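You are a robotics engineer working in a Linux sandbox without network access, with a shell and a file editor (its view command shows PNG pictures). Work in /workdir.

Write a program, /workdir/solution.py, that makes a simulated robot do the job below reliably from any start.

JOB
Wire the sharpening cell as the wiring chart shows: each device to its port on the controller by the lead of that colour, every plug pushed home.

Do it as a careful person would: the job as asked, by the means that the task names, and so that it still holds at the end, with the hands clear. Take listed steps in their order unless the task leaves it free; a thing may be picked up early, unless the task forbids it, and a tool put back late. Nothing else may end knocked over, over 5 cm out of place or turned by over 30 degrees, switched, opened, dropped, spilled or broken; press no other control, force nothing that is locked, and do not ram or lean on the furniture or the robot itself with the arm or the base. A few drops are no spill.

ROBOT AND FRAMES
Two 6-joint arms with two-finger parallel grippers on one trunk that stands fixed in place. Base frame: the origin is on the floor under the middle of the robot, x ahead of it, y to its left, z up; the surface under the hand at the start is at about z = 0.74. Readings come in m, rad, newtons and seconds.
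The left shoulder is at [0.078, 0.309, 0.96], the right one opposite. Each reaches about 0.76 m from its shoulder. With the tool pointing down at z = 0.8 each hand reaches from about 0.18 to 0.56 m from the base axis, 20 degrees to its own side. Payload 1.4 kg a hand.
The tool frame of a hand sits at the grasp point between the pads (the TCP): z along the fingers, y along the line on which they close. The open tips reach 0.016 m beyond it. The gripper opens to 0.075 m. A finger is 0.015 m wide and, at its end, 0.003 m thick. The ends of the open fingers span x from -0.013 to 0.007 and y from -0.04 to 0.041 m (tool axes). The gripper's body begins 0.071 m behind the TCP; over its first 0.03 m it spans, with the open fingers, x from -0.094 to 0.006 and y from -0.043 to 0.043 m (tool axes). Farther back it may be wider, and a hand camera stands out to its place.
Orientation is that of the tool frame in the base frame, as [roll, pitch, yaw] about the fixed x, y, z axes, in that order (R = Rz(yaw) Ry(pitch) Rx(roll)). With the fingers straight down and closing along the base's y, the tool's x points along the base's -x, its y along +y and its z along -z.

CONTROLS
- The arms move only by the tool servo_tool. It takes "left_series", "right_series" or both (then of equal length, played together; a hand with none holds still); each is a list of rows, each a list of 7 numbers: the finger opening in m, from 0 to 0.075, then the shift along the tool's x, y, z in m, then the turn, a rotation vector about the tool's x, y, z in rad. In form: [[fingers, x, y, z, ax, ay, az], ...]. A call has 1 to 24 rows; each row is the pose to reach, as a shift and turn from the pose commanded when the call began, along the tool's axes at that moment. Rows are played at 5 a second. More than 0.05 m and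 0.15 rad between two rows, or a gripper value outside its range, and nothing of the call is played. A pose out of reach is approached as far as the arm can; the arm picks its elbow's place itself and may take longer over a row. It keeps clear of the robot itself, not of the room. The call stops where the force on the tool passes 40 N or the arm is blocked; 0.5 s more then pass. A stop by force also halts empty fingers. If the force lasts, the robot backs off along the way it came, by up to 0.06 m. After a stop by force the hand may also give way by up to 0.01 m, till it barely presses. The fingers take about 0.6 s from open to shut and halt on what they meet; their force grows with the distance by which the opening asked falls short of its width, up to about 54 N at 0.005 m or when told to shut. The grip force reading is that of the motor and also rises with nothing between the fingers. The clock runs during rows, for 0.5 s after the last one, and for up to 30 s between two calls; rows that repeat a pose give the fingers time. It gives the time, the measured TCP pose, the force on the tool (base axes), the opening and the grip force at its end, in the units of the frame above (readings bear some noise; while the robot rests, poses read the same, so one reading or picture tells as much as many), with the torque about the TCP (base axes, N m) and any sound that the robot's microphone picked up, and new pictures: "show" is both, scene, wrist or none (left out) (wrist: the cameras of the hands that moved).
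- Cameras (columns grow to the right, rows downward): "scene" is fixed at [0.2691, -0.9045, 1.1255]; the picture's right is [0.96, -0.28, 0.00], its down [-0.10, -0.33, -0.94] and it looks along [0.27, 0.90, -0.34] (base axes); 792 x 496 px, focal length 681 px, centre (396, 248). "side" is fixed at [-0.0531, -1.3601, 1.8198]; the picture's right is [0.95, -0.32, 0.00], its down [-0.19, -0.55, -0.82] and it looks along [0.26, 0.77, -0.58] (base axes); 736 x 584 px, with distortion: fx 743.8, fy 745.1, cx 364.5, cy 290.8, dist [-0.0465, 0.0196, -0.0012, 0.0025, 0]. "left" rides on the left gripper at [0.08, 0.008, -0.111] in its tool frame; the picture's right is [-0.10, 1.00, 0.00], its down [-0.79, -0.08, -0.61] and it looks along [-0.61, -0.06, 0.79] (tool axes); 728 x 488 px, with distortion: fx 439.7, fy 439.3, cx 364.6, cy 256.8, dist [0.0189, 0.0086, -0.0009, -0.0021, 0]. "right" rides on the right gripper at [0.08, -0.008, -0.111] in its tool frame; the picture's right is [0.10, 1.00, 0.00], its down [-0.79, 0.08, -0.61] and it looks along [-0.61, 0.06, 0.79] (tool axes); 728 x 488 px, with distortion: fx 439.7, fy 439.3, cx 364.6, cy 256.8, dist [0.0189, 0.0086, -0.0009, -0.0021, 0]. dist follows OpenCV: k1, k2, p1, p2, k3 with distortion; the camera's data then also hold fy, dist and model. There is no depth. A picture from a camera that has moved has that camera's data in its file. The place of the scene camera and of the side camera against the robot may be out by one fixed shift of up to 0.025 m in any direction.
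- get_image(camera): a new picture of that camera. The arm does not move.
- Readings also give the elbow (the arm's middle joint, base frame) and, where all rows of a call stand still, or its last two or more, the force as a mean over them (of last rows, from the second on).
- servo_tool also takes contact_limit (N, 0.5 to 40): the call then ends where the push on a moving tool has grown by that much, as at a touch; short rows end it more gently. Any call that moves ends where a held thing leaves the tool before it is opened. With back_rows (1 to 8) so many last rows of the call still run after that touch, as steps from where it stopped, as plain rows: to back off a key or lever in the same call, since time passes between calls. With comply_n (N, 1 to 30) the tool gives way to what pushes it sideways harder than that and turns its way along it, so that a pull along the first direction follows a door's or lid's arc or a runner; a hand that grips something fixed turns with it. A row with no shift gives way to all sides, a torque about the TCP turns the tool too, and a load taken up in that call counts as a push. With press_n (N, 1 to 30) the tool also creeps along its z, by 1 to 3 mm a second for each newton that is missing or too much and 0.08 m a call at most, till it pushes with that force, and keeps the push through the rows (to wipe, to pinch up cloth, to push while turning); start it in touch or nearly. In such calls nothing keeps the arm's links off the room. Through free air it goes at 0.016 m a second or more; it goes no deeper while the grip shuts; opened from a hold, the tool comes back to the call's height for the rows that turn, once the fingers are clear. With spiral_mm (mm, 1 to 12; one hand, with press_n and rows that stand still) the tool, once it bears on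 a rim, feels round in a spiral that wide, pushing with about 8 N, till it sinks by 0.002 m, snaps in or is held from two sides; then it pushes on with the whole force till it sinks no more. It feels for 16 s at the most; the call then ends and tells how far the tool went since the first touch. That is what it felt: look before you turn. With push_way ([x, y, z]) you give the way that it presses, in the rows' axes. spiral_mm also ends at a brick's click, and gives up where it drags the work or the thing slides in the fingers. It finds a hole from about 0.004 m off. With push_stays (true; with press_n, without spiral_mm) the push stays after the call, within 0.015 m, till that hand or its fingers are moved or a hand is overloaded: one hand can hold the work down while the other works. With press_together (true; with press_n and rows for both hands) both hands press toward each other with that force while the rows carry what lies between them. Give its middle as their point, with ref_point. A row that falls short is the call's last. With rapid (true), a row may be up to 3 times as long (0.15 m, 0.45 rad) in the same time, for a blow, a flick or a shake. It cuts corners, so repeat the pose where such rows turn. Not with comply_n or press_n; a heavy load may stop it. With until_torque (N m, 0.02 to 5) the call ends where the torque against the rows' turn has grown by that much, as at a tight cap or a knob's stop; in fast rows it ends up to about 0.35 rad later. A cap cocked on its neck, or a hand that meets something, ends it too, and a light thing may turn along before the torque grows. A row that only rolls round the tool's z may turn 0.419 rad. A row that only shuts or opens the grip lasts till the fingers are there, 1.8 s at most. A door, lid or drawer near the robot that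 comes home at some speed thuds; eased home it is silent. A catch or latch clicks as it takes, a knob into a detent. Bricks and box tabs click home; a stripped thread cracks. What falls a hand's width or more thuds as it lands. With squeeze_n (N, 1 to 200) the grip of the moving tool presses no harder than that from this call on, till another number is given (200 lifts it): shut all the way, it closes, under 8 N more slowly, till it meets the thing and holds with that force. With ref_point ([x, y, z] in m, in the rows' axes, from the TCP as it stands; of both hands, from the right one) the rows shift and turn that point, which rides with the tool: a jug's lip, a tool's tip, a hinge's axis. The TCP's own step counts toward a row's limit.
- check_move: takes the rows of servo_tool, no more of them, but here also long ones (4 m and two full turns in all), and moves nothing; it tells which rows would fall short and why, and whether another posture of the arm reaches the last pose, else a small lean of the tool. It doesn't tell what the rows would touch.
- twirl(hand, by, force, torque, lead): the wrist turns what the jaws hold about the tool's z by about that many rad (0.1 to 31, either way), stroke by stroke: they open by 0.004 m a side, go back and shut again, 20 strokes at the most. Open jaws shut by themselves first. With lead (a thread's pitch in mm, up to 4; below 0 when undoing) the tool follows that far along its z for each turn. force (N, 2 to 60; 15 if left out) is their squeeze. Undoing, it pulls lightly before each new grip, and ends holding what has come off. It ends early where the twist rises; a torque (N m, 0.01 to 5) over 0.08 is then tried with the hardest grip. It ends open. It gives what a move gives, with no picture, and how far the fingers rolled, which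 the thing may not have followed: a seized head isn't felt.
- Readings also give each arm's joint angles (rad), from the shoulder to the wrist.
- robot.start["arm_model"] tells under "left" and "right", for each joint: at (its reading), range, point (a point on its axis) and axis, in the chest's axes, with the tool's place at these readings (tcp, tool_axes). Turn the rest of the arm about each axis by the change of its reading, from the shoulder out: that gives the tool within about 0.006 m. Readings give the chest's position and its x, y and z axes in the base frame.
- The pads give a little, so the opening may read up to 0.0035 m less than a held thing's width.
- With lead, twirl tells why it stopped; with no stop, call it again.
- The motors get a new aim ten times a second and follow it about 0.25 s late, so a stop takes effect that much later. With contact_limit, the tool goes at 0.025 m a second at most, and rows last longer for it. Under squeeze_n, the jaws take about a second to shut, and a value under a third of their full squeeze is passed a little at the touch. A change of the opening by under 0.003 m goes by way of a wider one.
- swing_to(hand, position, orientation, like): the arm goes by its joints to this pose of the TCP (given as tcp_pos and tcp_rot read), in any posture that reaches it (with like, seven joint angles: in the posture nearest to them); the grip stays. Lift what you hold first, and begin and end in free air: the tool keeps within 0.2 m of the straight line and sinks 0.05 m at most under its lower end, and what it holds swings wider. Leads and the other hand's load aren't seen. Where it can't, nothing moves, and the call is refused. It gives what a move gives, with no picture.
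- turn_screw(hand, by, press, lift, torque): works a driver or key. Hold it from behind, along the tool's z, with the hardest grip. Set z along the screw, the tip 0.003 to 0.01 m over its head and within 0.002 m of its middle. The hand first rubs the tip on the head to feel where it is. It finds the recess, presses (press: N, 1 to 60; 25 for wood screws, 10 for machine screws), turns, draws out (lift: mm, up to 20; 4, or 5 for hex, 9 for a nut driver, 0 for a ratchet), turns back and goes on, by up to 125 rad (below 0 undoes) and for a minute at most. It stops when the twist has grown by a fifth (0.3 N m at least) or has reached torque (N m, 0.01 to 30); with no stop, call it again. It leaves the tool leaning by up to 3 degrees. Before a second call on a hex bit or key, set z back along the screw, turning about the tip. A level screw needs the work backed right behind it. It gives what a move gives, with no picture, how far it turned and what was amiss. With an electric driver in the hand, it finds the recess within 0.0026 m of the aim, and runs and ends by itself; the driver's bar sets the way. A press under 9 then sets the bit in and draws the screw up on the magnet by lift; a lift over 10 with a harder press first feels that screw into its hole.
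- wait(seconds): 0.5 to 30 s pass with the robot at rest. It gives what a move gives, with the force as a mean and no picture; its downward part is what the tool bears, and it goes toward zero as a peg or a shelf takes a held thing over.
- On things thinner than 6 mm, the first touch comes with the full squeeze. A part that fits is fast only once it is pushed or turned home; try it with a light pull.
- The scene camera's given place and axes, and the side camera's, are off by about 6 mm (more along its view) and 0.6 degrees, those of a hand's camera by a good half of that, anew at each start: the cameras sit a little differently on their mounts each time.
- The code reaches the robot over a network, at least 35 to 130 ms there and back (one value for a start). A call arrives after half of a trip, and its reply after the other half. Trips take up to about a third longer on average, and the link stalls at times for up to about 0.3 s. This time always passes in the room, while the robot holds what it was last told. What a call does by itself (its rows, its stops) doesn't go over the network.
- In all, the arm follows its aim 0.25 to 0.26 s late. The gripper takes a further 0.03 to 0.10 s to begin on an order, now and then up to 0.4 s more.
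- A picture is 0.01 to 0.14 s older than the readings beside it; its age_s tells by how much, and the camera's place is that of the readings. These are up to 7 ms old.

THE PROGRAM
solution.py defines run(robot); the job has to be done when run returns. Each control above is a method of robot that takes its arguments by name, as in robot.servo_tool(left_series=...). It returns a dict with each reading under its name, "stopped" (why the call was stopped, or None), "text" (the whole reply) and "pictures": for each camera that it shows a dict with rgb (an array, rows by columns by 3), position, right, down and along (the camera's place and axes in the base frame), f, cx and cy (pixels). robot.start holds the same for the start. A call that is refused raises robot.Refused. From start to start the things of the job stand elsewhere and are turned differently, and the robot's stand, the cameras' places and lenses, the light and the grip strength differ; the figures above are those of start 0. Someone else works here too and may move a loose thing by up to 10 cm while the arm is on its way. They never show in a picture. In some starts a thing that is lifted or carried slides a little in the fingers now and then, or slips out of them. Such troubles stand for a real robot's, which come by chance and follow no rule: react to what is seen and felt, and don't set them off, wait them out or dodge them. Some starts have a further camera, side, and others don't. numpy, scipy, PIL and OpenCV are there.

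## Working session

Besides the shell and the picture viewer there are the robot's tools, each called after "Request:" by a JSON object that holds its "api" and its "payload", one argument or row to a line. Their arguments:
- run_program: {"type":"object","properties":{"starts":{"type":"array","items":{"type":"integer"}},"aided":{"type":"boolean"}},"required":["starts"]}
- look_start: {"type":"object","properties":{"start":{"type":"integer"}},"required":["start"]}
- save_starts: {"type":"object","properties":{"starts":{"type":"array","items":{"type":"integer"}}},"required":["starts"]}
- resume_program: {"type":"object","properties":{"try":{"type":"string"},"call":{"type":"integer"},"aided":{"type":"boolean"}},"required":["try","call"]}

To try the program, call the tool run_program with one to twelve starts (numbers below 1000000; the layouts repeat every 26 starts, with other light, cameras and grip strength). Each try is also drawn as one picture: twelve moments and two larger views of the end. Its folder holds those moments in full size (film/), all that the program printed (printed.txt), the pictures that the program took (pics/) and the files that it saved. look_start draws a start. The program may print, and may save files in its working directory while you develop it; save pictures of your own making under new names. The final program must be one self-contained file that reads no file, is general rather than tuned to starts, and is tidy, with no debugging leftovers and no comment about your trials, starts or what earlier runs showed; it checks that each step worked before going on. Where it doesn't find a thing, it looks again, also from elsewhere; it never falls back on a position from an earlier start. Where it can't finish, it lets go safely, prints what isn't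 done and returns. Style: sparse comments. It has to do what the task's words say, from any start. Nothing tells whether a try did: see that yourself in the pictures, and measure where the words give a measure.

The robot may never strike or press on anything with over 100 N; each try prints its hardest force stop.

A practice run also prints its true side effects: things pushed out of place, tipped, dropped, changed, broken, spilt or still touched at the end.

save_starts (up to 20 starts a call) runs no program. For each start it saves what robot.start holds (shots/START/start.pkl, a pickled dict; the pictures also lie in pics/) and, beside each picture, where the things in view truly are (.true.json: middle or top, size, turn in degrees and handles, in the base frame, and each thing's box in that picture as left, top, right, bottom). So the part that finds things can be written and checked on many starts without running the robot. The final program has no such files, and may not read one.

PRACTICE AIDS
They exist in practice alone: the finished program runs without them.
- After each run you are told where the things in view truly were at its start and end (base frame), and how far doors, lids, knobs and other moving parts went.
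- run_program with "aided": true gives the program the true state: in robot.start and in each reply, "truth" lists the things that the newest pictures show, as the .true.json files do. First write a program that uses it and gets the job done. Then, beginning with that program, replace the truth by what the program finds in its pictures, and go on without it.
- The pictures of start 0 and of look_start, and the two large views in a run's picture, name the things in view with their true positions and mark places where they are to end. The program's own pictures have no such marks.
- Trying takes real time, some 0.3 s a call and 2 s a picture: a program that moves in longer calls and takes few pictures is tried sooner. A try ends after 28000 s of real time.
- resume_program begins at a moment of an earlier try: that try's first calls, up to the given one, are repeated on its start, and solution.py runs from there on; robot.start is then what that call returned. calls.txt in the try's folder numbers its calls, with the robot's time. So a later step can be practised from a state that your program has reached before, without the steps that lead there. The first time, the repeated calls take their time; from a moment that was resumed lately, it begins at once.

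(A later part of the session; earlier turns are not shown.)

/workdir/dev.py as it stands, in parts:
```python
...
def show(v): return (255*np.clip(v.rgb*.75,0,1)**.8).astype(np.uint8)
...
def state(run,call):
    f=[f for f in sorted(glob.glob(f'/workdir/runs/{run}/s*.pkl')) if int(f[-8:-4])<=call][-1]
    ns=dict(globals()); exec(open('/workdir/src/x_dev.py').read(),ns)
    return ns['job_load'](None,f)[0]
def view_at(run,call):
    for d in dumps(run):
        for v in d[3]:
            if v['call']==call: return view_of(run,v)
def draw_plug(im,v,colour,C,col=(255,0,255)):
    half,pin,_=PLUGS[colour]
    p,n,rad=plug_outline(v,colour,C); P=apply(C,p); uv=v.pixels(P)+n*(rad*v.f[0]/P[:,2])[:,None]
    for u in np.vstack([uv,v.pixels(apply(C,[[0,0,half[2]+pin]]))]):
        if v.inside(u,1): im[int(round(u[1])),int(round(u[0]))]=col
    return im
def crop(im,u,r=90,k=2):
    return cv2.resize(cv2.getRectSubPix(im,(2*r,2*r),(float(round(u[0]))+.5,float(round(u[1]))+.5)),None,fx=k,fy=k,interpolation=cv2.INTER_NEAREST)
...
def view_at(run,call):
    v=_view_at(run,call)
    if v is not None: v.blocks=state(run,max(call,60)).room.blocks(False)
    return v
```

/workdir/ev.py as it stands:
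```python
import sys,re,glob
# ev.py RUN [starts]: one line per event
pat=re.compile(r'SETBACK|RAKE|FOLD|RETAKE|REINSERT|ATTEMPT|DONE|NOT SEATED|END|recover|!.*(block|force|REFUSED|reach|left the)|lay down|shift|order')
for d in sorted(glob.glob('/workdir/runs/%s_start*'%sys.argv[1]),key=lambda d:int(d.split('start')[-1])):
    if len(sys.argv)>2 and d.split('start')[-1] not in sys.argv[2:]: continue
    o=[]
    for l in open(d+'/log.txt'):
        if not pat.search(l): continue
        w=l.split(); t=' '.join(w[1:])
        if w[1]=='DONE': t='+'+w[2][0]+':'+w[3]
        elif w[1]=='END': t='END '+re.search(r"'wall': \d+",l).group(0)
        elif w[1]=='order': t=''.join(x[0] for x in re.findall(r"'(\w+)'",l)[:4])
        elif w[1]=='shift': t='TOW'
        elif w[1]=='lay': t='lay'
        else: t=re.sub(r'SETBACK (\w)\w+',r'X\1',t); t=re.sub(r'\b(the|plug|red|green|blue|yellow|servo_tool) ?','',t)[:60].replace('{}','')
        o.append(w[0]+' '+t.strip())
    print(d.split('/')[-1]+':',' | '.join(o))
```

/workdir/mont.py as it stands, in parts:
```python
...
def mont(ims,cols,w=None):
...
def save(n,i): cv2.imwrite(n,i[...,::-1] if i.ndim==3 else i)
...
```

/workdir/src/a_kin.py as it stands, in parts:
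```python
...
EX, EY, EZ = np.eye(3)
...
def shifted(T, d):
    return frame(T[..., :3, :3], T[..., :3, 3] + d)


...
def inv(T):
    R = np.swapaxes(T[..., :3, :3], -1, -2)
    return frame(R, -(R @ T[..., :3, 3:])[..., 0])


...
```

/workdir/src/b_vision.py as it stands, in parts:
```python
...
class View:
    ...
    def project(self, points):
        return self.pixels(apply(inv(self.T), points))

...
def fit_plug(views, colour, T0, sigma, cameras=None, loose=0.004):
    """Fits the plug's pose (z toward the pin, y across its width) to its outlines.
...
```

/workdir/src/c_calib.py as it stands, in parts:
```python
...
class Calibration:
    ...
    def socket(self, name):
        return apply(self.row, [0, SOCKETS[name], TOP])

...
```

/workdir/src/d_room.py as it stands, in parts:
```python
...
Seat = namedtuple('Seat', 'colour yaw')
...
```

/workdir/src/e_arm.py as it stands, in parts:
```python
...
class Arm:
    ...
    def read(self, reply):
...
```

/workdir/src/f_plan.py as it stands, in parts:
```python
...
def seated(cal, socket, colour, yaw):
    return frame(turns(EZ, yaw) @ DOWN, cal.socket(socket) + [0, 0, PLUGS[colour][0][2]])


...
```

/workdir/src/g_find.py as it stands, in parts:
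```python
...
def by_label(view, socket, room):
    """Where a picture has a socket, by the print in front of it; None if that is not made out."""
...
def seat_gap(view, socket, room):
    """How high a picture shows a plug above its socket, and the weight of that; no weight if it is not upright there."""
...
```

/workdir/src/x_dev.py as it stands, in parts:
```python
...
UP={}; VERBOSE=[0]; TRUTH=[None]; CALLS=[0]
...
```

Request:
{"api": "run_program", "payload": {
  "starts": [1013,1014,1015,1016,1017,1018,1019,1020,1021,1022,1023,1024],
  "aided": false
}}

```text
start 1013: the program ran to its end; ended at 1385 s after 944 calls; force stops 0; side effects: none; picture: runs/043_start1013/film.png
truly, at the start (base frame, m): blue lead middle [0.692, 0.326, 0.742]; blue plug middle [0.569, 0.342, 0.745], turned -63.0 degrees; blue plug middle [0.633, 0.217, 0.745], turned -63.0 degrees; yellow lead middle [0.689, 0.094, 0.743]; yellow plug middle [0.618, 0.166, 0.746], turned -111.0 degrees; yellow plug middle [0.569, 0.035, 0.746], turned -111.0 degrees; green lead middle [0.651, -0.038, 0.744]; green plug middle [0.616, 0.092, 0.746], turned -124.0 degrees; green plug middle [0.537, -0.024, 0.746], turned -124.0 degrees; red lead middle [0.736, -0.186, 0.744]; red plug middle [0.635, -0.094, 0.746], turned -69.0 degrees; red plug middle [0.686, -0.224, 0.746], turned -69.0 degrees
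truly, at the end (base frame, m): blue lead middle [0.444, 0.236, 0.85]; blue plug middle [0.405, 0.34, 0.784], turned -179.0 degrees; blue plug middle [0.405, 0.125, 0.784], turned -179.0 degrees; yellow lead middle [0.41, 0.117, 0.803]; yellow plug middle [0.405, 0.22, 0.782], turned 170.0 degrees; yellow plug middle [0.405, -0.001, 0.782], turned -170.0 degrees; green lead middle [0.447, -0.08, 0.801]; green plug middle [0.405, -0.18, 0.782], turned -179.0 degrees; green plug middle [0.405, 0.041, 0.782], turned 179.0 degrees; red lead middle [0.437, -0.216, 0.819]; red plug middle [0.405, -0.085, 0.784], turned -20.0 degrees; red plug middle [0.404, -0.3, 0.784], turned 0.0 degrees
truly, parts that move: door lever turns from 0 (shut) to 40 (open) degrees: -0 at the start, -0 to -0 on the way, -0 at the end
All four leads are plugged in.

start 1014: the program ran to its end; ended at 1273 s after 871 calls; force stops 0; side effects: none; picture: runs/043_start1014/film.png
truly, at the start (base frame, m): blue lead middle [0.611, 0.245, 0.742]; blue plug middle [0.493, 0.282, 0.745], turned -73.0 degrees; blue plug middle [0.534, 0.148, 0.745], turned -73.0 degrees; yellow lead middle [0.556, 0.051, 0.743]; yellow plug middle [0.448, 0.116, 0.746], turned -87.0 degrees; yellow plug middle [0.455, -0.023, 0.746], turned -87.0 degrees; green lead middle [0.557, -0.129, 0.743]; green plug middle [0.448, -0.066, 0.746], turned -86.0 degrees; green plug middle [0.457, -0.206, 0.746], turned -86.0 degrees; red lead middle [0.613, -0.397, 0.743]; red plug middle [0.544, -0.294, 0.746], turned -112.0 degrees; red plug middle [0.492, -0.424, 0.746], turned -112.0 degrees; wiring chart middle [0.741, -0.093, 0.888], turned -90.0 degrees
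truly, at the end (base frame, m): blue lead middle [0.348, 0.118, 0.796]; blue plug middle [0.305, 0.24, 0.784], turned 180.0 degrees; blue plug middle [0.305, 0.025, 0.784], turned 179.0 degrees; yellow lead middle [0.343, -0.005, 0.789]; yellow plug middle [0.305, 0.12, 0.782], turned 140.0 degrees; yellow plug middle [0.305, -0.101, 0.782], turned -169.0 degrees; green lead middle [0.307, -0.16, 0.806]; green plug middle [0.305, -0.059, 0.782], turned -51.0 degrees; green plug middle [0.305, -0.28, 0.782], turned -119.0 degrees; red lead middle [0.319, -0.314, 0.834]; red plug middle [0.305, -0.185, 0.784], turned 41.0 degrees; red plug middle [0.305, -0.4, 0.784], turned 40.0 degrees; door lever middle [0.039, 0.572, 1.021], turned to -0.0 degrees (shut 0.0, open 40.0)
truly, parts that move: door lever turns from 0 (shut) to 40 (open) degrees: -0 at the start, -0 to -0 on the way, -0 at the end
All four leads are plugged in.

start 1015: the program ran to its end; ended at 2003 s after 1279 calls; force stops 0; side effects: none; picture: runs/043_start1015/film.png
truly, at the start (base frame, m): blue lead middle [0.682, 0.117, 0.743]; blue plug middle [0.593, 0.228, 0.745], turned -115.0 degrees; blue plug middle [0.588, 0.09, 0.746], turned -126.0 degrees; yellow lead middle [0.647, -0.003, 0.744]; yellow plug middle [0.525, 0.009, 0.746], turned -66.0 degrees; yellow plug middle [0.58, -0.111, 0.746], turned -60.0 degrees; green lead middle [0.71, -0.16, 0.744]; green plug middle [0.66, -0.027, 0.746], turned -124.0 degrees; green plug middle [0.599, -0.166, 0.746], turned -117.0 degrees; red lead middle [0.664, -0.338, 0.743]; red plug middle [0.557, -0.276, 0.746], turned -86.0 degrees; red plug middle [0.567, -0.416, 0.746], turned -86.0 degrees
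truly, at the end (base frame, m): blue lead middle [0.457, 0.177, 0.823]; blue plug middle [0.405, 0.29, 0.784], turned 179.0 degrees; blue plug middle [0.406, 0.075, 0.785], turned 0.0 degrees; yellow lead middle [0.434, 0.076, 0.79]; yellow plug middle [0.405, -0.051, 0.782], turned 1.0 degrees; yellow plug middle [0.405, 0.17, 0.784], turned 91.0 degrees; green lead middle [0.402, -0.134, 0.802]; green plug middle [0.405, -0.23, 0.782], turned -109.0 degrees; green plug middle [0.405, -0.009, 0.782], turned -141.0 degrees; red lead middle [0.443, -0.253, 0.812]; red plug middle [0.405, -0.135, 0.784], turned -11.0 degrees; red plug middle [0.405, -0.35, 0.784], turned -170.0 degrees; door lever middle [0.139, 0.622, 1.021], turned to -0.0 degrees (shut 0.0, open 40.0)
truly, parts that move: door lever turns from 0 (shut) to 40 (open) degrees: -0 at the start, -0 to -0 on the way, -0 at the end
All four leads are plugged in.

start 1016: the program ran to its end; ended at 1187 s after 835 calls; force stops 0; side effects: none; picture: runs/043_start1016/film.png
truly, at the start (base frame, m): blue lead middle [0.664, 0.201, 0.742]; blue plug middle [0.601, 0.308, 0.745], turned -116.0 degrees; blue plug middle [0.541, 0.182, 0.745], turned -116.0 degrees; yellow lead middle [0.703, 0.088, 0.745]; yellow plug middle [0.606, 0.106, 0.746], turned -79.0 degrees; yellow plug middle [0.634, -0.031, 0.746], turned -79.0 degrees; green lead middle [0.706, -0.072, 0.743]; green plug middle [0.604, 0.018, 0.746], turned -80.0 degrees; green plug middle [0.629, -0.12, 0.746], turned -80.0 degrees; red lead middle [0.711, -0.227, 0.743]; red plug middle [0.581, -0.181, 0.746], turned -60.0 degrees; red plug middle [0.651, -0.302, 0.746], turned -60.0 degrees
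truly, at the end (base frame, m): blue lead middle [0.435, 0.219, 0.863]; blue plug middle [0.405, 0.34, 0.784], turned -180.0 degrees; blue plug middle [0.405, 0.125, 0.784], turned -179.0 degrees; yellow lead middle [0.42, 0.094, 0.818]; yellow plug middle [0.405, 0.22, 0.782], turned 168.0 degrees; yellow plug middle [0.405, -0.001, 0.782], turned -139.0 degrees; green lead middle [0.429, -0.088, 0.857]; green plug middle [0.405, 0.041, 0.782], turned -11.0 degrees; green plug middle [0.405, -0.18, 0.782], turned -30.0 degrees; red lead middle [0.404, -0.233, 0.82]; red plug middle [0.405, -0.087, 0.785], turned -12.0 degrees; red plug middle [0.405, -0.3, 0.784], turned -179.0 degrees; door lever middle [0.139, 0.672, 1.021], turned to -0.0 degrees (shut 0.0, open 40.0)
truly, parts that move: door lever turns from 0 (shut) to 40 (open) degrees: -0 at the start, -0 to -0 on the way, -0 at the end
All four leads are plugged in.

start 1017: the program ran to its end; ended at 1321 s after 943 calls; force stops 0; side effects: none; picture: runs/043_start1017/film.png
truly, at the start (base frame, m): blue lead middle [0.718, 0.242, 0.742]; blue plug middle [0.657, 0.339, 0.745], turned -119.0 degrees; blue plug middle [0.589, 0.217, 0.745], turned -119.0 degrees; yellow lead middle [0.702, 0.039, 0.744]; yellow plug middle [0.629, 0.082, 0.746], turned -101.0 degrees; yellow plug middle [0.602, -0.056, 0.746], turned -101.0 degrees; green lead middle [0.709, -0.053, 0.744]; green plug middle [0.589, 0.003, 0.746], turned -77.0 degrees; green plug middle [0.62, -0.133, 0.746], turned -79.0 degrees; red lead middle [0.66, -0.205, 0.743]; red plug middle [0.545, -0.156, 0.746], turned -81.0 degrees; red plug middle [0.573, -0.293, 0.746], turned -79.0 degrees
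truly, at the end (base frame, m): blue lead middle [0.439, 0.217, 0.812]; blue plug middle [0.405, 0.34, 0.784], turned -1.0 degrees; blue plug middle [0.405, 0.126, 0.784], turned -179.0 degrees; yellow lead middle [0.452, 0.11, 0.817]; yellow plug middle [0.405, 0.22, 0.782], turned 169.0 degrees; yellow plug middle [0.405, -0.001, 0.782], turned -139.0 degrees; green lead middle [0.422, -0.086, 0.812]; green plug middle [0.405, 0.041, 0.782], turned -30.0 degrees; green plug middle [0.405, -0.18, 0.782], turned -179.0 degrees; red lead middle [0.444, -0.19, 0.815]; red plug middle [0.405, -0.3, 0.784], turned -180.0 degrees; red plug middle [0.405, -0.085, 0.784], turned -11.0 degrees; door lever middle [0.139, 0.672, 1.021], turned to -0.0 degrees (shut 0.0, open 40.0)
truly, parts that move: door lever turns from 0 (shut) to 40 (open) degrees: -0 at the start, -0 to -0 on the way, -0 at the end
All four leads are plugged in.

start 1018: the program ran to its end; ended at 1143 s after 786 calls; force stops 0; side effects: none; picture: runs/043_start1018/film.png
truly, at the start (base frame, m): blue lead middle [0.632, 0.162, 0.743]; blue plug middle [0.542, 0.185, 0.745], turned -85.0 degrees; blue plug middle [0.555, 0.046, 0.745], turned -85.0 degrees; yellow lead middle [0.601, 0.022, 0.743]; yellow plug middle [0.495, 0.092, 0.746], turned -80.0 degrees; yellow plug middle [0.519, -0.046, 0.746], turned -80.0 degrees; green lead middle [0.6, -0.191, 0.745]; green plug middle [0.507, -0.137, 0.746], turned -95.0 degrees; green plug middle [0.495, -0.277, 0.746], turned -95.0 degrees; red lead middle [0.549, -0.27, 0.743]; red plug middle [0.464, -0.18, 0.746], turned -102.0 degrees; red plug middle [0.434, -0.317, 0.746], turned -102.0 degrees
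truly, at the end (base frame, m): blue lead middle [0.327, 0.131, 0.799]; blue plug middle [0.304, 0.239, 0.784], turned -2.0 degrees; blue plug middle [0.304, 0.025, 0.784], turned -179.0 degrees; yellow lead middle [0.316, -0.011, 0.826]; yellow plug middle [0.305, 0.12, 0.782], turned -50.0 degrees; yellow plug middle [0.305, -0.101, 0.782], turned -159.0 degrees; green lead middle [0.338, -0.145, 0.828]; green plug middle [0.305, -0.059, 0.782], turned -63.0 degrees; green plug middle [0.305, -0.28, 0.782], turned 166.0 degrees; red lead middle [0.323, -0.288, 0.843]; red plug middle [0.305, -0.185, 0.784], turned 10.0 degrees; red plug middle [0.305, -0.4, 0.784], turned 40.0 degrees; door lever middle [0.039, 0.572, 1.021], turned to -0.0 degrees (shut 0.0, open 40.0)
truly, parts that move: door lever turns from 0 (shut) to 40 (open) degrees: -0 at the start, -0 to -0 on the way, -0 at the end
All four leads are plugged in.

start 1019: the program ran to its end; ended at 1215 s after 799 calls; force stops 0; side effects: none; picture: runs/043_start1019/film.png
truly, at the start (base frame, m): blue lead middle [0.569, 0.379, 0.742]; blue plug middle [0.445, 0.387, 0.745], turned -59.0 degrees; blue plug middle [0.517, 0.267, 0.745], turned -59.0 degrees; yellow lead middle [0.634, 0.065, 0.743]; yellow plug middle [0.548, 0.157, 0.746], turned -103.0 degrees; yellow plug middle [0.516, 0.02, 0.746], turned -103.0 degrees; green lead middle [0.605, -0.12, 0.743]; green plug middle [0.512, -0.035, 0.746], turned -98.0 degrees; green plug middle [0.491, -0.174, 0.746], turned -99.0 degrees; red lead middle [0.686, -0.261, 0.743]; red plug middle [0.61, -0.143, 0.746], turned -94.0 degrees; red plug middle [0.601, -0.283, 0.746], turned -94.0 degrees
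truly, at the end (base frame, m): blue lead middle [0.374, 0.171, 0.824]; blue plug middle [0.354, 0.29, 0.784], turned 0.0 degrees; blue plug middle [0.354, 0.075, 0.784], turned 179.0 degrees; yellow lead middle [0.406, 0.055, 0.801]; yellow plug middle [0.355, 0.17, 0.782], turned 113.0 degrees; yellow plug middle [0.355, -0.051, 0.782], turned -159.0 degrees; green lead middle [0.395, -0.109, 0.844]; green plug middle [0.355, -0.009, 0.782], turned -51.0 degrees; green plug middle [0.355, -0.23, 0.782], turned 110.0 degrees; red lead middle [0.39, -0.26, 0.838]; red plug middle [0.355, -0.135, 0.784], turned -21.0 degrees; red plug middle [0.355, -0.35, 0.784], turned 40.0 degrees; door lever middle [0.089, 0.622, 1.021], turned to -0.0 degrees (shut 0.0, open 40.0)
truly, parts that move: door lever turns from 0 (shut) to 40 (open) degrees: -0 at the start, -0 to -0 on the way, -0 at the end
All four leads are plugged in.

start 1020: the program ran to its end; ended at 1589 s after 1129 calls; force stops 0; side effects: none; picture: runs/043_start1020/film.png
truly, at the start (base frame, m): blue lead middle [0.688, 0.315, 0.742]; blue plug middle [0.566, 0.335, 0.745], turned -65.0 degrees; blue plug middle [0.625, 0.208, 0.745], turned -65.0 degrees; yellow lead middle [0.689, 0.074, 0.743]; yellow plug middle [0.564, 0.123, 0.746], turned -65.0 degrees; yellow plug middle [0.624, -0.004, 0.746], turned -65.0 degrees; green lead middle [0.702, -0.138, 0.743]; green plug middle [0.603, -0.082, 0.746], turned -89.0 degrees; green plug middle [0.606, -0.221, 0.746], turned -89.0 degrees; red lead middle [0.726, -0.224, 0.744]; red plug middle [0.628, -0.148, 0.746], turned -93.0 degrees; red plug middle [0.62, -0.288, 0.746], turned -93.0 degrees
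truly, at the end (base frame, m): blue lead middle [0.431, 0.177, 0.867]; blue plug middle [0.405, 0.29, 0.784], turned 0.0 degrees; blue plug middle [0.405, 0.075, 0.784], turned -179.0 degrees; yellow lead middle [0.417, 0.035, 0.846]; yellow plug middle [0.405, 0.17, 0.782], turned 122.0 degrees; yellow plug middle [0.405, -0.051, 0.782], turned -129.0 degrees; green lead middle [0.422, -0.12, 0.84]; green plug middle [0.405, -0.009, 0.782], turned 71.0 degrees; green plug middle [0.405, -0.23, 0.782], turned 18.0 degrees; red lead middle [0.453, -0.239, 0.85]; red plug middle [0.405, -0.135, 0.784], turned -21.0 degrees; red plug middle [0.405, -0.35, 0.784], turned -90.0 degrees; door lever middle [0.139, 0.622, 1.021], turned to -0.0 degrees (shut 0.0, open 40.0)
truly, parts that move: door lever turns from 0 (shut) to 40 (open) degrees: -0 at the start, -0 to -0 on the way, -0 at the end
All four leads are plugged in.

start 1021: the program ran to its end; ended at 1162 s after 798 calls; force stops 0; side effects: none; picture: runs/043_start1021/film.png
truly, at the start (base frame, m): blue lead middle [0.645, 0.294, 0.742]; blue plug middle [0.541, 0.363, 0.745], turned -89.0 degrees; blue plug middle [0.543, 0.223, 0.745], turned -89.0 degrees; yellow lead middle [0.643, 0.001, 0.744]; yellow plug middle [0.545, 0.037, 0.746], turned -87.0 degrees; yellow plug middle [0.553, -0.102, 0.746], turned -87.0 degrees; green lead middle [0.644, -0.133, 0.743]; green plug middle [0.579, -0.063, 0.746], turned -112.0 degrees; green plug middle [0.526, -0.192, 0.746], turned -112.0 degrees; red lead middle [0.706, -0.3, 0.744]; red plug middle [0.601, -0.232, 0.746], turned -88.0 degrees; red plug middle [0.605, -0.371, 0.746], turned -88.0 degrees
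truly, at the end (base frame, m): blue lead middle [0.402, 0.165, 0.821]; blue plug middle [0.355, 0.29, 0.784], turned -180.0 degrees; blue plug middle [0.355, 0.075, 0.784], turned -180.0 degrees; yellow lead middle [0.401, 0.044, 0.823]; yellow plug middle [0.355, 0.17, 0.782], turned 150.0 degrees; yellow plug middle [0.355, -0.051, 0.782], turned -139.0 degrees; green lead middle [0.336, -0.125, 0.8]; green plug middle [0.355, -0.009, 0.782], turned -8.0 degrees; green plug middle [0.355, -0.23, 0.782], turned -149.0 degrees; red lead middle [0.403, -0.254, 0.819]; red plug middle [0.355, -0.135, 0.784], turned -20.0 degrees; red plug middle [0.355, -0.35, 0.784], turned 0.0 degrees; door lever middle [0.089, 0.622, 1.021], turned to -0.0 degrees (shut 0.0, open 40.0)
truly, parts that move: door lever turns from 0 (shut) to 40 (open) degrees: -0 at the start, -0 to -0 on the way, -0 at the end
All four leads are plugged in.

start 1022: the program ran to its end; ended at 1370 s after 936 calls; force stops 0; side effects: none; picture: runs/043_start1022/film.png
truly, at the start (base frame, m): blue lead middle [0.641, 0.09, 0.744]; blue plug middle [0.592, 0.21, 0.745], turned -127.0 degrees; blue plug middle [0.523, 0.089, 0.745], turned -127.0 degrees; yellow lead middle [0.673, 0.082, 0.743]; yellow plug middle [0.56, 0.149, 0.746], turned -92.0 degrees; yellow plug middle [0.575, 0.006, 0.747], turned -86.0 degrees; green lead middle [0.639, -0.057, 0.743]; green plug middle [0.513, -0.045, 0.746], turned -61.0 degrees; green plug middle [0.58, -0.169, 0.746], turned -63.0 degrees; red lead middle [0.658, -0.376, 0.743]; red plug middle [0.562, -0.298, 0.746], turned -95.0 degrees; red plug middle [0.549, -0.437, 0.746], turned -95.0 degrees
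truly, at the end (base frame, m): blue lead middle [0.445, 0.174, 0.852]; blue plug middle [0.405, 0.29, 0.784], turned 0.0 degrees; blue plug middle [0.405, 0.075, 0.784], turned -178.0 degrees; yellow lead middle [0.444, 0.051, 0.833]; yellow plug middle [0.405, 0.17, 0.782], turned 170.0 degrees; yellow plug middle [0.405, -0.051, 0.782], turned -130.0 degrees; green lead middle [0.453, -0.115, 0.828]; green plug middle [0.405, -0.009, 0.782], turned -11.0 degrees; green plug middle [0.405, -0.23, 0.782], turned -179.0 degrees; red lead middle [0.432, -0.244, 0.802]; red plug middle [0.405, -0.135, 0.784], turned -9.0 degrees; red plug middle [0.405, -0.35, 0.784], turned 1.0 degrees
truly, parts that move: door lever turns from 0 (shut) to 40 (open) degrees: -0 at the start, -0 to -0 on the way, -0 at the end
All four leads are plugged in.

start 1023: the program ran to its end; ended at 1470 s after 1023 calls; force stops 0; side effects: none; picture: runs/043_start1023/film.png
truly, at the start (base frame, m): blue lead middle [0.711, 0.321, 0.742]; blue plug middle [0.588, 0.334, 0.745], turned -62.0 degrees; blue plug middle [0.654, 0.211, 0.745], turned -62.0 degrees; yellow lead middle [0.652, 0.005, 0.743]; yellow plug middle [0.607, 0.123, 0.746], turned -125.0 degrees; yellow plug middle [0.526, 0.009, 0.746], turned -126.0 degrees; green lead middle [0.714, -0.12, 0.744]; green plug middle [0.621, -0.034, 0.746], turned -86.0 degrees; green plug middle [0.631, -0.174, 0.746], turned -86.0 degrees; red lead middle [0.664, -0.252, 0.743]; red plug middle [0.545, -0.218, 0.746], turned -72.0 degrees; red plug middle [0.588, -0.351, 0.746], turned -72.0 degrees; door lever middle [0.139, 0.622, 1.021], turned to -0.0 degrees (shut 0.0, open 40.0)
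truly, at the end (base frame, m): blue lead middle [0.449, 0.178, 0.801]; blue plug middle [0.405, 0.29, 0.784], turned -180.0 degrees; blue plug middle [0.405, 0.075, 0.784], turned -179.0 degrees; yellow lead middle [0.45, 0.06, 0.793]; yellow plug middle [0.405, 0.17, 0.782], turned 170.0 degrees; yellow plug middle [0.405, -0.051, 0.782], turned -150.0 degrees; green lead middle [0.424, -0.129, 0.832]; green plug middle [0.405, -0.009, 0.782], turned -11.0 degrees; green plug middle [0.405, -0.23, 0.781], turned -89.0 degrees; red lead middle [0.437, -0.257, 0.853]; red plug middle [0.404, -0.35, 0.784], turned -89.0 degrees; red plug middle [0.405, -0.135, 0.784], turned -100.0 degrees; door lever middle [0.139, 0.622, 1.021], turned to -0.0 degrees (shut 0.0, open 40.0)
truly, parts that move: door lever turns from 0 (shut) to 40 (open) degrees: -0 at the start, -0 to -0 on the way, -0 at the end
All four leads are plugged in.

start 1024: the program ran to its end; ended at 1306 s after 855 calls; force stops 0; side effects: none; picture: runs/043_start1024/film.png
truly, at the start (base frame, m): blue lead middle [0.646, 0.191, 0.742]; blue plug middle [0.577, 0.295, 0.745], turned -112.0 degrees; blue plug middle [0.524, 0.165, 0.745], turned -112.0 degrees; yellow lead middle [0.69, 0.05, 0.744]; yellow plug middle [0.597, 0.094, 0.746], turned -92.0 degrees; yellow plug middle [0.592, -0.046, 0.746], turned -92.0 degrees; green lead middle [0.65, -0.046, 0.743]; green plug middle [0.544, 0.022, 0.746], turned -89.0 degrees; green plug middle [0.546, -0.118, 0.746], turned -89.0 degrees; red lead middle [0.669, -0.202, 0.743]; red plug middle [0.545, -0.203, 0.746], turned -55.0 degrees; red plug middle [0.625, -0.318, 0.746], turned -55.0 degrees
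truly, at the end (base frame, m): blue lead middle [0.436, 0.225, 0.849]; blue plug middle [0.405, 0.34, 0.784], turned 180.0 degrees; blue plug middle [0.405, 0.125, 0.784], turned -179.0 degrees; yellow lead middle [0.375, 0.129, 0.831]; yellow plug middle [0.405, 0.22, 0.782], turned 91.0 degrees; yellow plug middle [0.405, -0.001, 0.782], turned -144.0 degrees; green lead middle [0.448, -0.057, 0.817]; green plug middle [0.405, 0.041, 0.782], turned -50.0 degrees; green plug middle [0.405, -0.18, 0.782], turned 90.0 degrees; red lead middle [0.4, -0.202, 0.809]; red plug middle [0.405, -0.3, 0.784], turned 91.0 degrees; red plug middle [0.405, -0.085, 0.784], turned 0.0 degrees; door lever middle [0.139, 0.672, 1.021], turned to -0.0 degrees (shut 0.0, open 40.0)
truly, parts that move: door lever turns from 0 (shut) to 40 (open) degrees: -0 at the start, -0 to -0 on the way, -0 at the end; socket switch turns from -7 (shut) to 7 (open) degrees: -7 at the start, -7 to -7 on the way, -7 at the end
All four leads are plugged in.
```

```bash
cd /workdir; python3 ev.py 043 | sed -E 's/ \| [0-9]+ \+[a-z]:[A-Za-z0-9]+/ +/g' | cut -c1-700; grep -l CRASH runs/043_*/log.txt; for s in $(seq 1013 1024); do echo $s $(grep -E " chart " runs/043_start$s/log.txt | sed -E 's/.*\) //' | tr -d ' ,' | tr '\n' ' '); done; grep -h stubs runs/043_*/log.txt | python3 -c "
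import sys,re,collections,numpy as np
B=collections.defaultdict(list)
for l in sys.stdin:
    v=np.sort([float(x) for x in re.search(r'\((.*)\)',l)[1].split()]); B[l.split()[2]].append(v[-2:])
for c,v in B.items(): v=np.array(v); print(c,'best min/median',v[:,1].min(),np.median(v[:,1]),'second max',v[:,0].max())"; grep -E "stands|label" runs/043_start1015/log.txt | tail -24 | cut -c1-130; grep -E "stands MOTOR" runs/043_start1016/log.txt
```

```text
043_start1013: 40 brgy + + + + + | 522 Xg lies badly for hands | 535 TOW | 551 ATTEMPT failed fingers did not catch cable | 551 TOW | 565 ATTEMPT failed fingers did not catch cable | 565 Xg cable is out of reach + + | 795 RETAKE fingers caught more than | 814 RETAKE hands did not meet to pass | 835 RETAKE fingers caught more than | 840 Xy hands cannot pass | 840 lay + | 944 END 'wall': 1860
043_start1014: 41 gybr + + + | 303 Xy lies badly for hands | 317 TOW + + + + + | 796 NOT SEATED MOTOR + | 871 END 'wall': 1729
043_start1015: 39 gryb + | 198 ATTEMPT failed something holds back | 217 ATTEMPT failed something holds back + + + + | 604 RETAKE hands did not meet to pass | 632 RETAKE hands did not meet to pass + + | 818 Xb is no longer where it was | 835 Xb lies badly for hands | 847 TOW | 865 ATTEMPT failed fingers did not catch cable | 865 TOW | 880 ATTEMPT failed fingers did not catch cable | 880 Xb cable is out of reach | 892 TOW | 910 ATTEMPT failed fingers did not catch cable | 910 TOW | 928 ATTEMPT failed fingers did not catch cable | 928 Xb cable is out of reach | 941 Xb left arm cannot reach a pose | 953 Xb lies badly for hands | 966 TOW | 1017 Xb fingers do not get down to | 1032 NOT SEATED CAM
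043_start1016: 40 ygbr + + + + + + + + | 835 END 'wall': 1699
043_start1017: 39 ygbr + + | 233 RETAKE fingers caught more than + + + | 552 RETAKE hands did not meet to pass + + + | 859 NOT SEATED CAM + | 943 END 'wall': 1789
043_start1018: 39 gbyr + + + + + + + + | 786 END 'wall': 1647
043_start1019: 39 ybrg + + + + + + + | 734 ATTEMPT failed something holds back + | 799 END 'wall': 1615
043_start1020: 41 ybrg + + + + + + | 750 ATTEMPT failed did not go into 2 + | 805 NOT SEATED 2 | 854 RETAKE fingers caught more than | 874 RETAKE fingers caught more than + | 962 Xg is not between fingers | 979 Xg is no longer where it was | 1086 ! stopped in row 3 (left hand): arm was blocked; commanded p + | 1129 END 'wall': 2341
043_start1021: 39 ygbr + + + | 319 RETAKE hands did not meet to pass + + + + + | 798 END 'wall': 1679
043_start1022: 39 bygr + + + + + + + | 771 Xr is out of reach | 786 TOW | 795 ATTEMPT failed fingers did not catch cable | 795 TOW | 812 ATTEMPT failed fingers did not catch cable | 812 Xr cable is out of reach + | 936 END 'wall': 1875
043_start1023: 41 brgy + | 180 Xb lies badly for hands | 194 TOW + + | 430 Xr lies badly for hands | 447 TOW + + + | 846 RETAKE hands did not meet to pass + + | 1023 END 'wall': 1998
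043_start1024: 39 ygbr + + + + + + + | 707 Xr lies badly for hands | 724 TOW + | 855 END 'wall': 1778
1013 [1111] [2222]
1014 [1111] [2222]
1015 [1111] [2222]
1016 [1111] [2222]
1017 [1111] [2222]
1018 [1111] [2222]
1019 [1111] [2222]
1020 [1111] [2222]
1021 [1111] [2222]
1022 [1111] [2222]
1023 [1111] [2222]
1024 [1111] [2222]
red best min/median 0.41 0.598 second max 0.008
yellow best min/median 0.517 0.702 second max 0.023
green best min/median 0.21 0.31 second max 0.022
blue best min/median 0.276 0.48 second max 0.059
1264   label camera 0.96 (0.9 1.2)
1264 stands camera height 1.47 miss -0.50 slant 49.69 tilt 2.54 0.87 0 
1264   label sensor 0.97 (1.8 0.9)
1264 stands sensor height -0.03215 miss -0.25 slant 50.10 tilt 6.07 0.68 0.24 
1266   label camera 0.93 (1.5 0.0)
1266 stands camera height 1.02 miss 0.40 slant 54.49 tilt 3.58 0.85 0 
1270   label CAM 0.90 (-0.3 1.5)
1270 stands CAM height 2.37 miss -0.81 slant 52.45 tilt 0.45 0.90 0.01429 
1270   label 2 0.96 (0.0 1.5)
1270 stands 2 height 1.30 miss 0.11 slant 49.73 tilt 0.61 0.76 0 
1270   label 3 0.95 (0.0 1.5)
1270 stands 3 height 1.01 miss 0.04454 slant 49.47 tilt 0.60 0.68 0 
1270   label MOTOR 0.62 (0.3 1.5)
1270 stands MOTOR height -0.05795 miss -0.32 slant 51.25 tilt 2.93 0.84 0 
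1272   label CAM 0.76 (0.9 3.0)
1272 stands CAM height 1.15 miss -0.12 slant 60.75 tilt 7.09 0.88 0.01316 
1272   label 2 0.95 (0.9 2.4)
1272 stands 2 height 0.73 miss -1.01 slant 54.93 tilt 5.38 0.72 0.20 
1274   label CAM 0.92 (-1.2 1.2)
1274 stands CAM height 0.62 miss -0.15 slant 50.35 tilt 7.09 0.91 0.06154 
1276   label lamp 0.93 (0.000 0.300)
1276 stands lamp height 0.25 miss -0.25 slant 48.41 tilt 1.85 0.82 0 
1276   label relay 0.96 (0.000 0.000)
1276 stands relay height 0.41 miss 0.06607 slant 51.32 tilt 1.46 0.69 0.05634 
 824 stands MOTOR height 1.33 miss -0.48 slant 52.43 tilt 7.89 0.96 0 
 826 stands MOTOR height 1.49 miss -0.92 slant 51.11 tilt 3.86 0.74 0 
 828 stands MOTOR height 1.47 miss 0.18 slant 50.80 tilt 7.87 1.00 0 
```

```bash
cd /workdir && sed -n '/^def lettering/,/^def seat_gap/p' src/g_find.py
```

```text
def lettering(view, hole):
    """The print on a box in front of a socket, as if seen from above, and the share of it that is in sight."""
    points = LABEL.reshape(-1, 3) + hole
    uv = view.project(points)
    coloured = sample(cv2.dilate(view.vivid.astype(np.float32), disc(7)), uv) > 0
    plain = view.inside(uv) & ~coloured & ~view.covered(apply(inv(view.T), points + 0.002 * EZ))
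    grey = sample(view.grey, uv).reshape(LABEL.shape[:2])
    ink = 1 - grey / cv2.morphologyEx(grey, cv2.MORPH_CLOSE, disc(13))
    return (ink * plain.reshape(ink.shape)).astype(np.float32), plain.mean()


def note_labels(view, room):
    """Keeps the sharpest picture of the print by each open socket."""
    marks = view.marks()
    pairs = match_marks(marks, apply(room.cal.row, MARKS), 0.004)
    for i, j in pairs[pairs[:, 0] < len(SOCKETS)]:
        name, hole = list(SOCKETS)[i], view.on_level(marks[j, :2], TOP)
        ink, seen = lettering(view, hole)
        worth = view.scale(hole) * seen ** 4 * -unit(hole - view.T[:3, 3])[2]
        if worth > room.labels.get(name, (0.3 * view.scale(hole),))[0]:
            room.labels[name] = worth, ink[LABEL_RIM:-LABEL_RIM, LABEL_RIM:-LABEL_RIM]


def by_label(view, socket, room):
    """Where a picture has a socket, by the print in front of it; None if that is not made out."""
    if socket not in room.labels:
        return None
    hole = room.cal.socket(socket)
    match = cv2.matchTemplate(lettering(view, hole)[0], room.labels[socket][1], cv2.TM_CCOEFF_NORMED)
    at = np.array(np.unravel_index(match.argmax(), match.shape))
    say('  label', socket, match.max(), (at - LABEL_RIM) * LABEL_STEP * 1e3)  #D
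    return hole + np.r_[(at - LABEL_RIM) * LABEL_STEP, 0] if match.max() > 0.5 else None


def seat_gap(view, socket, room):
```

```bash
cd /workdir && grep -E "stands sensor|push|DONE|NOT SEATED|label sensor" runs/043_start1015/log.txt | cut -c1-130; cat > tmp/h1.py <<'E'
from dev import *
import sys
ims=[]
for a in sys.argv[1:]:
    run,call,name=a.split(':'); call=int(call)
    job=state(run,call); v=view_at(run,call); job.room.plugged.setdefault(name,Seat({'sensor':'yellow','3':'yellow','2':'green','lamp':'green','CAM':'blue','camera':'blue'}.get(name,'red'),0))
    seat=job.room.plugged[name]; hole=by_label(v,name,job.room); hole=job.cal.socket(name) if hole is None else hole
    home=shifted(seated(job.cal,name,*seat),hole-job.cal.socket(name))
    P,ag,dis=fit_plug([v],seat.colour,home,[0.004,0.004,0.001,0.12,0.12,0.3])
    u=v.project(hole+.012*EZ); im=show(v)
    ims.append(crop(im,u,45,4)); im=draw_plug(im.copy(),v,seat.colour,inv(v.T)@P); w=np.round(v.project(hole)).astype(int); im[w[1],w[0]]=(0,255,255); ims.append(crop(im,u,45,4))
save('tmp/a.png',mont(ims,4,None))
E
PYTHONPATH=$PYTHONPATH:. python3 tmp/h1.py 043_start1015:1264:sensor 043_start1015:1266:sensor 043_start1016:824:MOTOR 043_start1015:1274:CAM
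```

```text
 115 push 4:-7.1 8:-9.4 11:-14.5 relaxed -13.59 True 
 115 DONE green 2 (0.764 0.646 -0.007)
 252 push 4:-7.7 8:-10.0 11:-14.9 relaxed -13.12 True 
 252 DONE green lamp 
 335 push 4:-4.2 8:-6.3 11:-11.0 relaxed -8.89 True 
 335 DONE red MOTOR (0.987 -0.162 -0.016)
 461 push 4:-3.2 8:-5.2 11:-10.0 relaxed -8.43 True 
 461 DONE red relay 
 548 push 4:-7.5 8:-9.2 11:-11.5 14:-14.9 relaxed -13.23 True 
 548 DONE yellow 3 (1.000 0.008 0.002)
 685 push 4:-6.7 8:-7.9 11:-8.9 14:-9.9 17:-11.1 20:-12.4 relaxed -11.52 False 
 706 push 4:-0.7 8:-7.1 11:-8.3 14:-9.5 17:-11.2 20:-12.8 relaxed -12.48 True 
 706 DONE yellow sensor 
 793 push 4:-2.6 8:-6.1 11:-10.9 relaxed -8.27 True 
 793 DONE blue CAM (-1.000 0.022 0.004)
1026   label sensor 0.98 (0.6 1.5)
1026 stands sensor height 0.23 miss -0.05075 slant 49.18 tilt 6.15 0.69 0.27 
1032 NOT SEATED CAM
1154 push 4:-2.3 8:-5.9 11:-10.5 relaxed -7.77 True 
1154 DONE blue CAM (0.529 -0.849 0.009)
1255 push 4:-2.6 8:-4.5 11:-8.8 relaxed -8.50 True 
1255 DONE blue camera 
1264   label sensor 0.97 (1.8 0.9)
1264 stands sensor height -0.03215 miss -0.25 slant 50.10 tilt 6.07 0.68 0.24 
```

View /workdir/tmp/a.png

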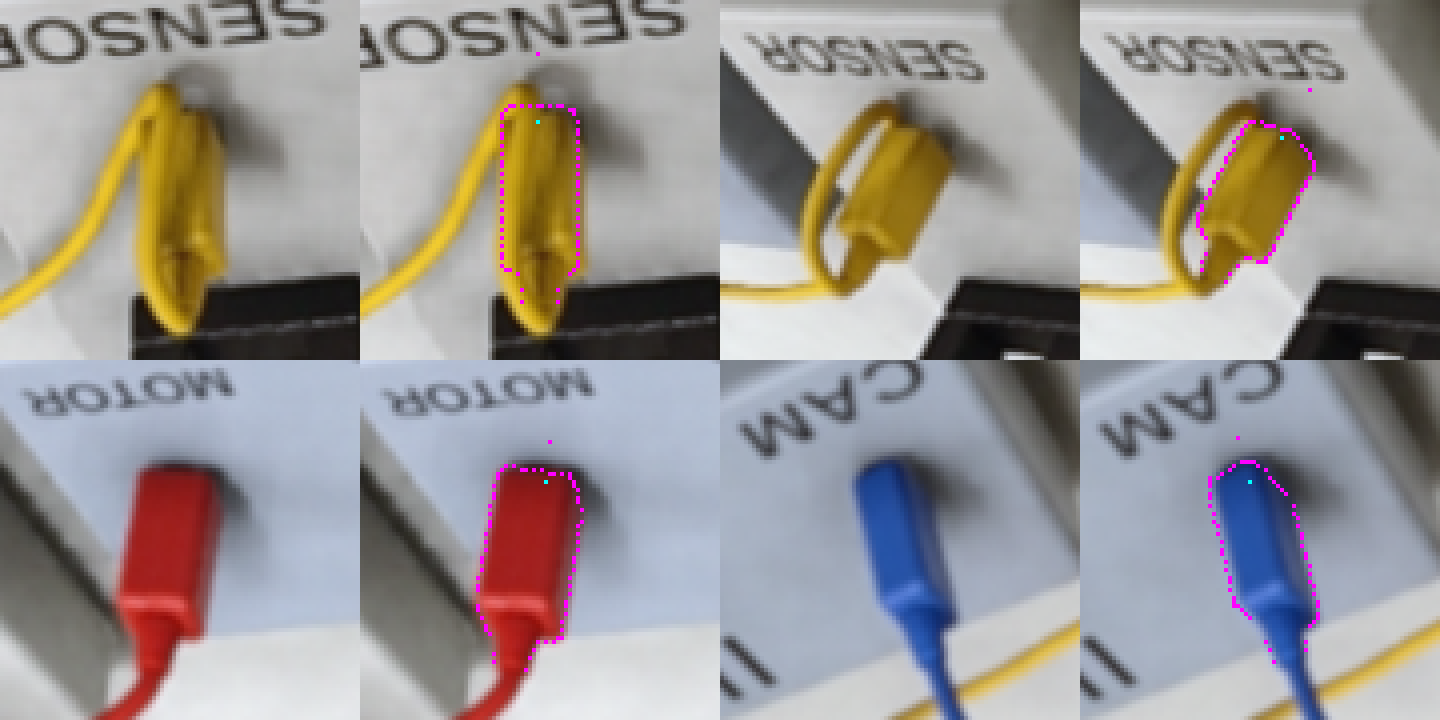

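```bash
cd /workdir && cat > tmp/h2.py <<'E'
import re,glob,collections,numpy as np
R=[]
for run in sorted(glob.glob('runs/039_*')+glob.glob('runs/04[01]_*')):
    up={}; lab=0
    for l in open(run+'/log.txt'):
        w=l.split()
        if len(w)<2: continue
        if w[1]=='label': lab=float(w[3])
        if w[1]=='UP': up[(w[2],round(float(w[3]),2))]=(int(w[4]),int(w[6]))
        if w[1]=='stands':
            m=re.search(r'TRUE \((\S+) (\S+) (\S+)\) tilt (\d+)',l)
            if m and int(m[4])<15 and abs(float(m[1]))<8 and abs(float(m[2]))<8:
                c={'sensor':'y','3':'y','2':'g','lamp':'g','CAM':'b','camera':'b'}.get(w[2],'r')
                ks=sorted([k for k in up if k[0]==c],key=lambda k:k[1])
                if len(ks)==2:
                    k=ks[w[2] in('sensor','2','camera','MOTOR')]
                    R.append((up[k][0],float(w[4]),float(w[11]),float(w[12]),lab,int(m[4]),float(w[10]),'rgyb'.index(c)))
            lab=0
R=np.array(R); print(len(R))
ok=(R[:,2]-.6*R[:,3]>.45)
for u in (0,1,2,3,4):
    for name,s in (('clean',(R[:,3]<.1)&(R[:,4]>.5)),('blur',(R[:,3]>=.1)&(R[:,4]>.5)),('nolabel',R[:,4]<=.5)):
        a=R[ok&s&(R[:,0]==u),1]
        if len(a): print(u,name,len(a),'mean %.2f sd %.2f'%(a.mean(),a.std()),np.percentile(a,[0,5,95,100]).round(1))
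for c in range(4):
    a=R[ok&(R[:,4]>.5)&(R[:,0]==0)&(R[:,7]==c),1]; print('rgyb'[c],len(a),a.mean().round(2),a.std().round(2))
for t in range(0,12,2):
    a=R[ok&(R[:,5]//2==t//2)&(R[:,0]<3)]; 
    if len(a): print('tilt',t,len(a),'true up',a[:,0].mean().round(2),'read',a[:,1].mean().round(2),'read tilt',a[:,6].mean().round(1))
print('rejected',(~ok).sum())
F=collections.Counter()
for f in glob.glob('runs/039_*/log.txt')+glob.glob('runs/04*_*/log.txt'):
    for l in open(f):
        m=re.search(r'push .*?(\d+):\S+ relaxed (\S+) True',l)
        if m: F[int(m[1])]+=1
print(sorted(F.items()))
E
python3 tmp/h2.py; cat > tmp/h3.py <<'E'
from dev import *
def say(*a): print(*[round(x,2) if isinstance(x,float) else x for x in a])
g=seat_gap.__globals__; g['say']=say; g['truthof']=lambda *a:''
job=state('043_start1015',1264)
for call in (1264,1266): seat_gap(view_at('043_start1015',call),'sensor',job.room)
E
PYTHONPATH=$PYTHONPATH:. python3 tmp/h3.py
```

```text
660
0 clean 449 mean 0.63 sd 0.60 [-1.6 -0.4  1.6  2.4]
0 blur 34 mean 0.56 sd 0.73 [-1.2 -0.9  1.8  1.9]
0 nolabel 103 mean 0.44 sd 2.98 [-7.5 -5.3  5.6  7.7]
1 clean 24 mean 0.94 sd 0.61 [-0.2  0.1  1.9  2.1]
1 blur 7 mean -0.22 sd 0.88 [-0.9 -0.9  1.3  1.7]
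1 nolabel 4 mean 4.01 sd 3.06 [-0.1  0.4  7.8  8.3]
2 clean 12 mean 2.67 sd 0.76 [1.2 1.5 3.9 4.2]
2 blur 1 mean 1.95 sd 0.00 [2. 2. 2. 2.]
2 nolabel 1 mean 3.85 sd 0.00 [3.8 3.8 3.8 3.8]
3 clean 8 mean 3.01 sd 0.69 [1.8 1.9 3.8 3.9]
3 blur 1 mean 1.93 sd 0.00 [1.9 1.9 1.9 1.9]
3 nolabel 1 mean 1.62 sd 0.00 [1.6 1.6 1.6 1.6]
r 121 0.61 0.44
g 108 0.53 0.53
y 143 0.63 0.56
b 111 0.72 0.85
tilt 0 525 true up 0.02 read 0.6 read tilt 1.9
tilt 2 84 true up 0.17 read 0.82 read tilt 3.3
tilt 4 23 true up 1.3 read 1.56 read tilt 5.3
tilt 6 4 true up 1.5 read 1.07 read tilt 6.8
rejected 14
[(8, 27), (11, 448), (14, 35), (17, 6), (20, 5)]
  label sensor 0.97465616 [2.1 0.9]
stands sensor height 0.01 miss -0.11 slant 50.1 tilt 6.08 0.68 0.24 
  label sensor 0.87696016 [3. 0.]
stands sensor height 0.85 miss 0.28 slant 61.05 tilt 6.7 0.89 0.05 
```

```bash
cd /workdir && cat > tmp/h4.py <<'E'
import re,glob,collections,numpy as np
N=collections.defaultdict(list)
for f in sorted(glob.glob('runs/039_*/log.txt')+glob.glob('runs/04*_*/log.txt')):
    L=open(f).read().split('\n')
    for i,l in enumerate(L):
        m=re.search(r'push .*?(\d+):\S+ relaxed (\S+) True',l)
        if not m: continue
        d=[x for x in L[i:i+4] if 'DONE' in x][0].split()
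        call=int(l.split()[0])
        ups=[x.split() for x in L[max(i-8,0):i+14] if ' UP '+d[2][0] in x and int(x.split()[0])<call+6]
        last=(int(ups[-1][4]),int(ups[-1][6])) if ups else None
        if last: N[int(m[1])].append(last[0])
        if int(m[1])>=17 or last and last[0]>=2: print(f[5:-8],d[3],re.sub(r'TRUE.*','',l).strip(),last)
for k in sorted(N): print(k,collections.Counter(N[k]))
E
python3 tmp/h4.py
```

```text
039_start41 relay 774 push 4:-2.3 8:-3.7 11:-4.4 14:-5.3 17:-7.7 20:-8.7 relaxed -7.47 True (1, 11)
039_start43 CAM 113 push 4:-2.3 8:-4.8 11:-9.4 relaxed -7.92 True (2, 14)
039_start45 CAM 115 push 4:-4.9 8:-6.1 11:-7.1 14:-8.2 17:-9.3 20:-11.5 relaxed -11.25 True (1, 5)
039_start45 MOTOR 651 push 4:-3.5 8:-5.9 11:-7.6 14:-10.4 17:-13.2 relaxed -7.92 True (2, 4)
040_start67 2 1146 push 4:-3.3 8:-7.0 11:-8.6 14:-10.1 17:-13.8 relaxed -11.55 True (0, 5)
040_start70 2 115 push 4:-4.8 8:-9.0 11:-10.1 14:-11.6 17:-12.8 20:-17.4 relaxed -13.08 True (0, 5)
041_start119 2 502 push 4:-7.4 8:-9.2 11:-10.5 14:-12.0 17:-16.0 relaxed -13.32 True (0, 4)
041_start80 MOTOR 675 push 4:-3.1 8:-5.3 11:-7.7 14:-9.8 relaxed -6.63 True (2, 5)
041_start82 2 120 push 4:-4.3 8:-8.0 11:-9.5 14:-10.5 17:-15.1 relaxed -12.23 True (0, 5)
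041_start85 MOTOR 1656 push 4:-1.2 8:-5.4 11:-8.3 14:-10.6 relaxed -6.57 True (2, 2)
041_start85 MOTOR 1991 push 4:-2.6 8:-4.7 11:-6.3 14:-8.2 relaxed -5.60 True (3, 2)
041_start86 camera 208 push 4:-5.0 8:-5.7 11:-6.3 14:-7.2 17:-10.0 20:-12.8 relaxed -13.42 True (0, 1)
042_start1005 3 863 push 4:-3.7 8:-7.5 11:-9.1 14:-10.4 17:-14.7 relaxed -12.05 True None
042_start1009 2 2060 push 4:-3.7 8:-6.8 11:-8.3 14:-9.6 17:-13.7 relaxed -12.04 True None
043_start1015 sensor 706 push 4:-0.7 8:-7.1 11:-8.3 14:-9.5 17:-11.2 20:-12.8 relaxed -12.48 True None
8 Counter({0: 17})
11 Counter({0: 258, 1: 8, -1: 2, 2: 1})
14 Counter({0: 16, 1: 2, 2: 2, 3: 1})
17 Counter({0: 3, 2: 1})
20 Counter({1: 2, 0: 2})
```

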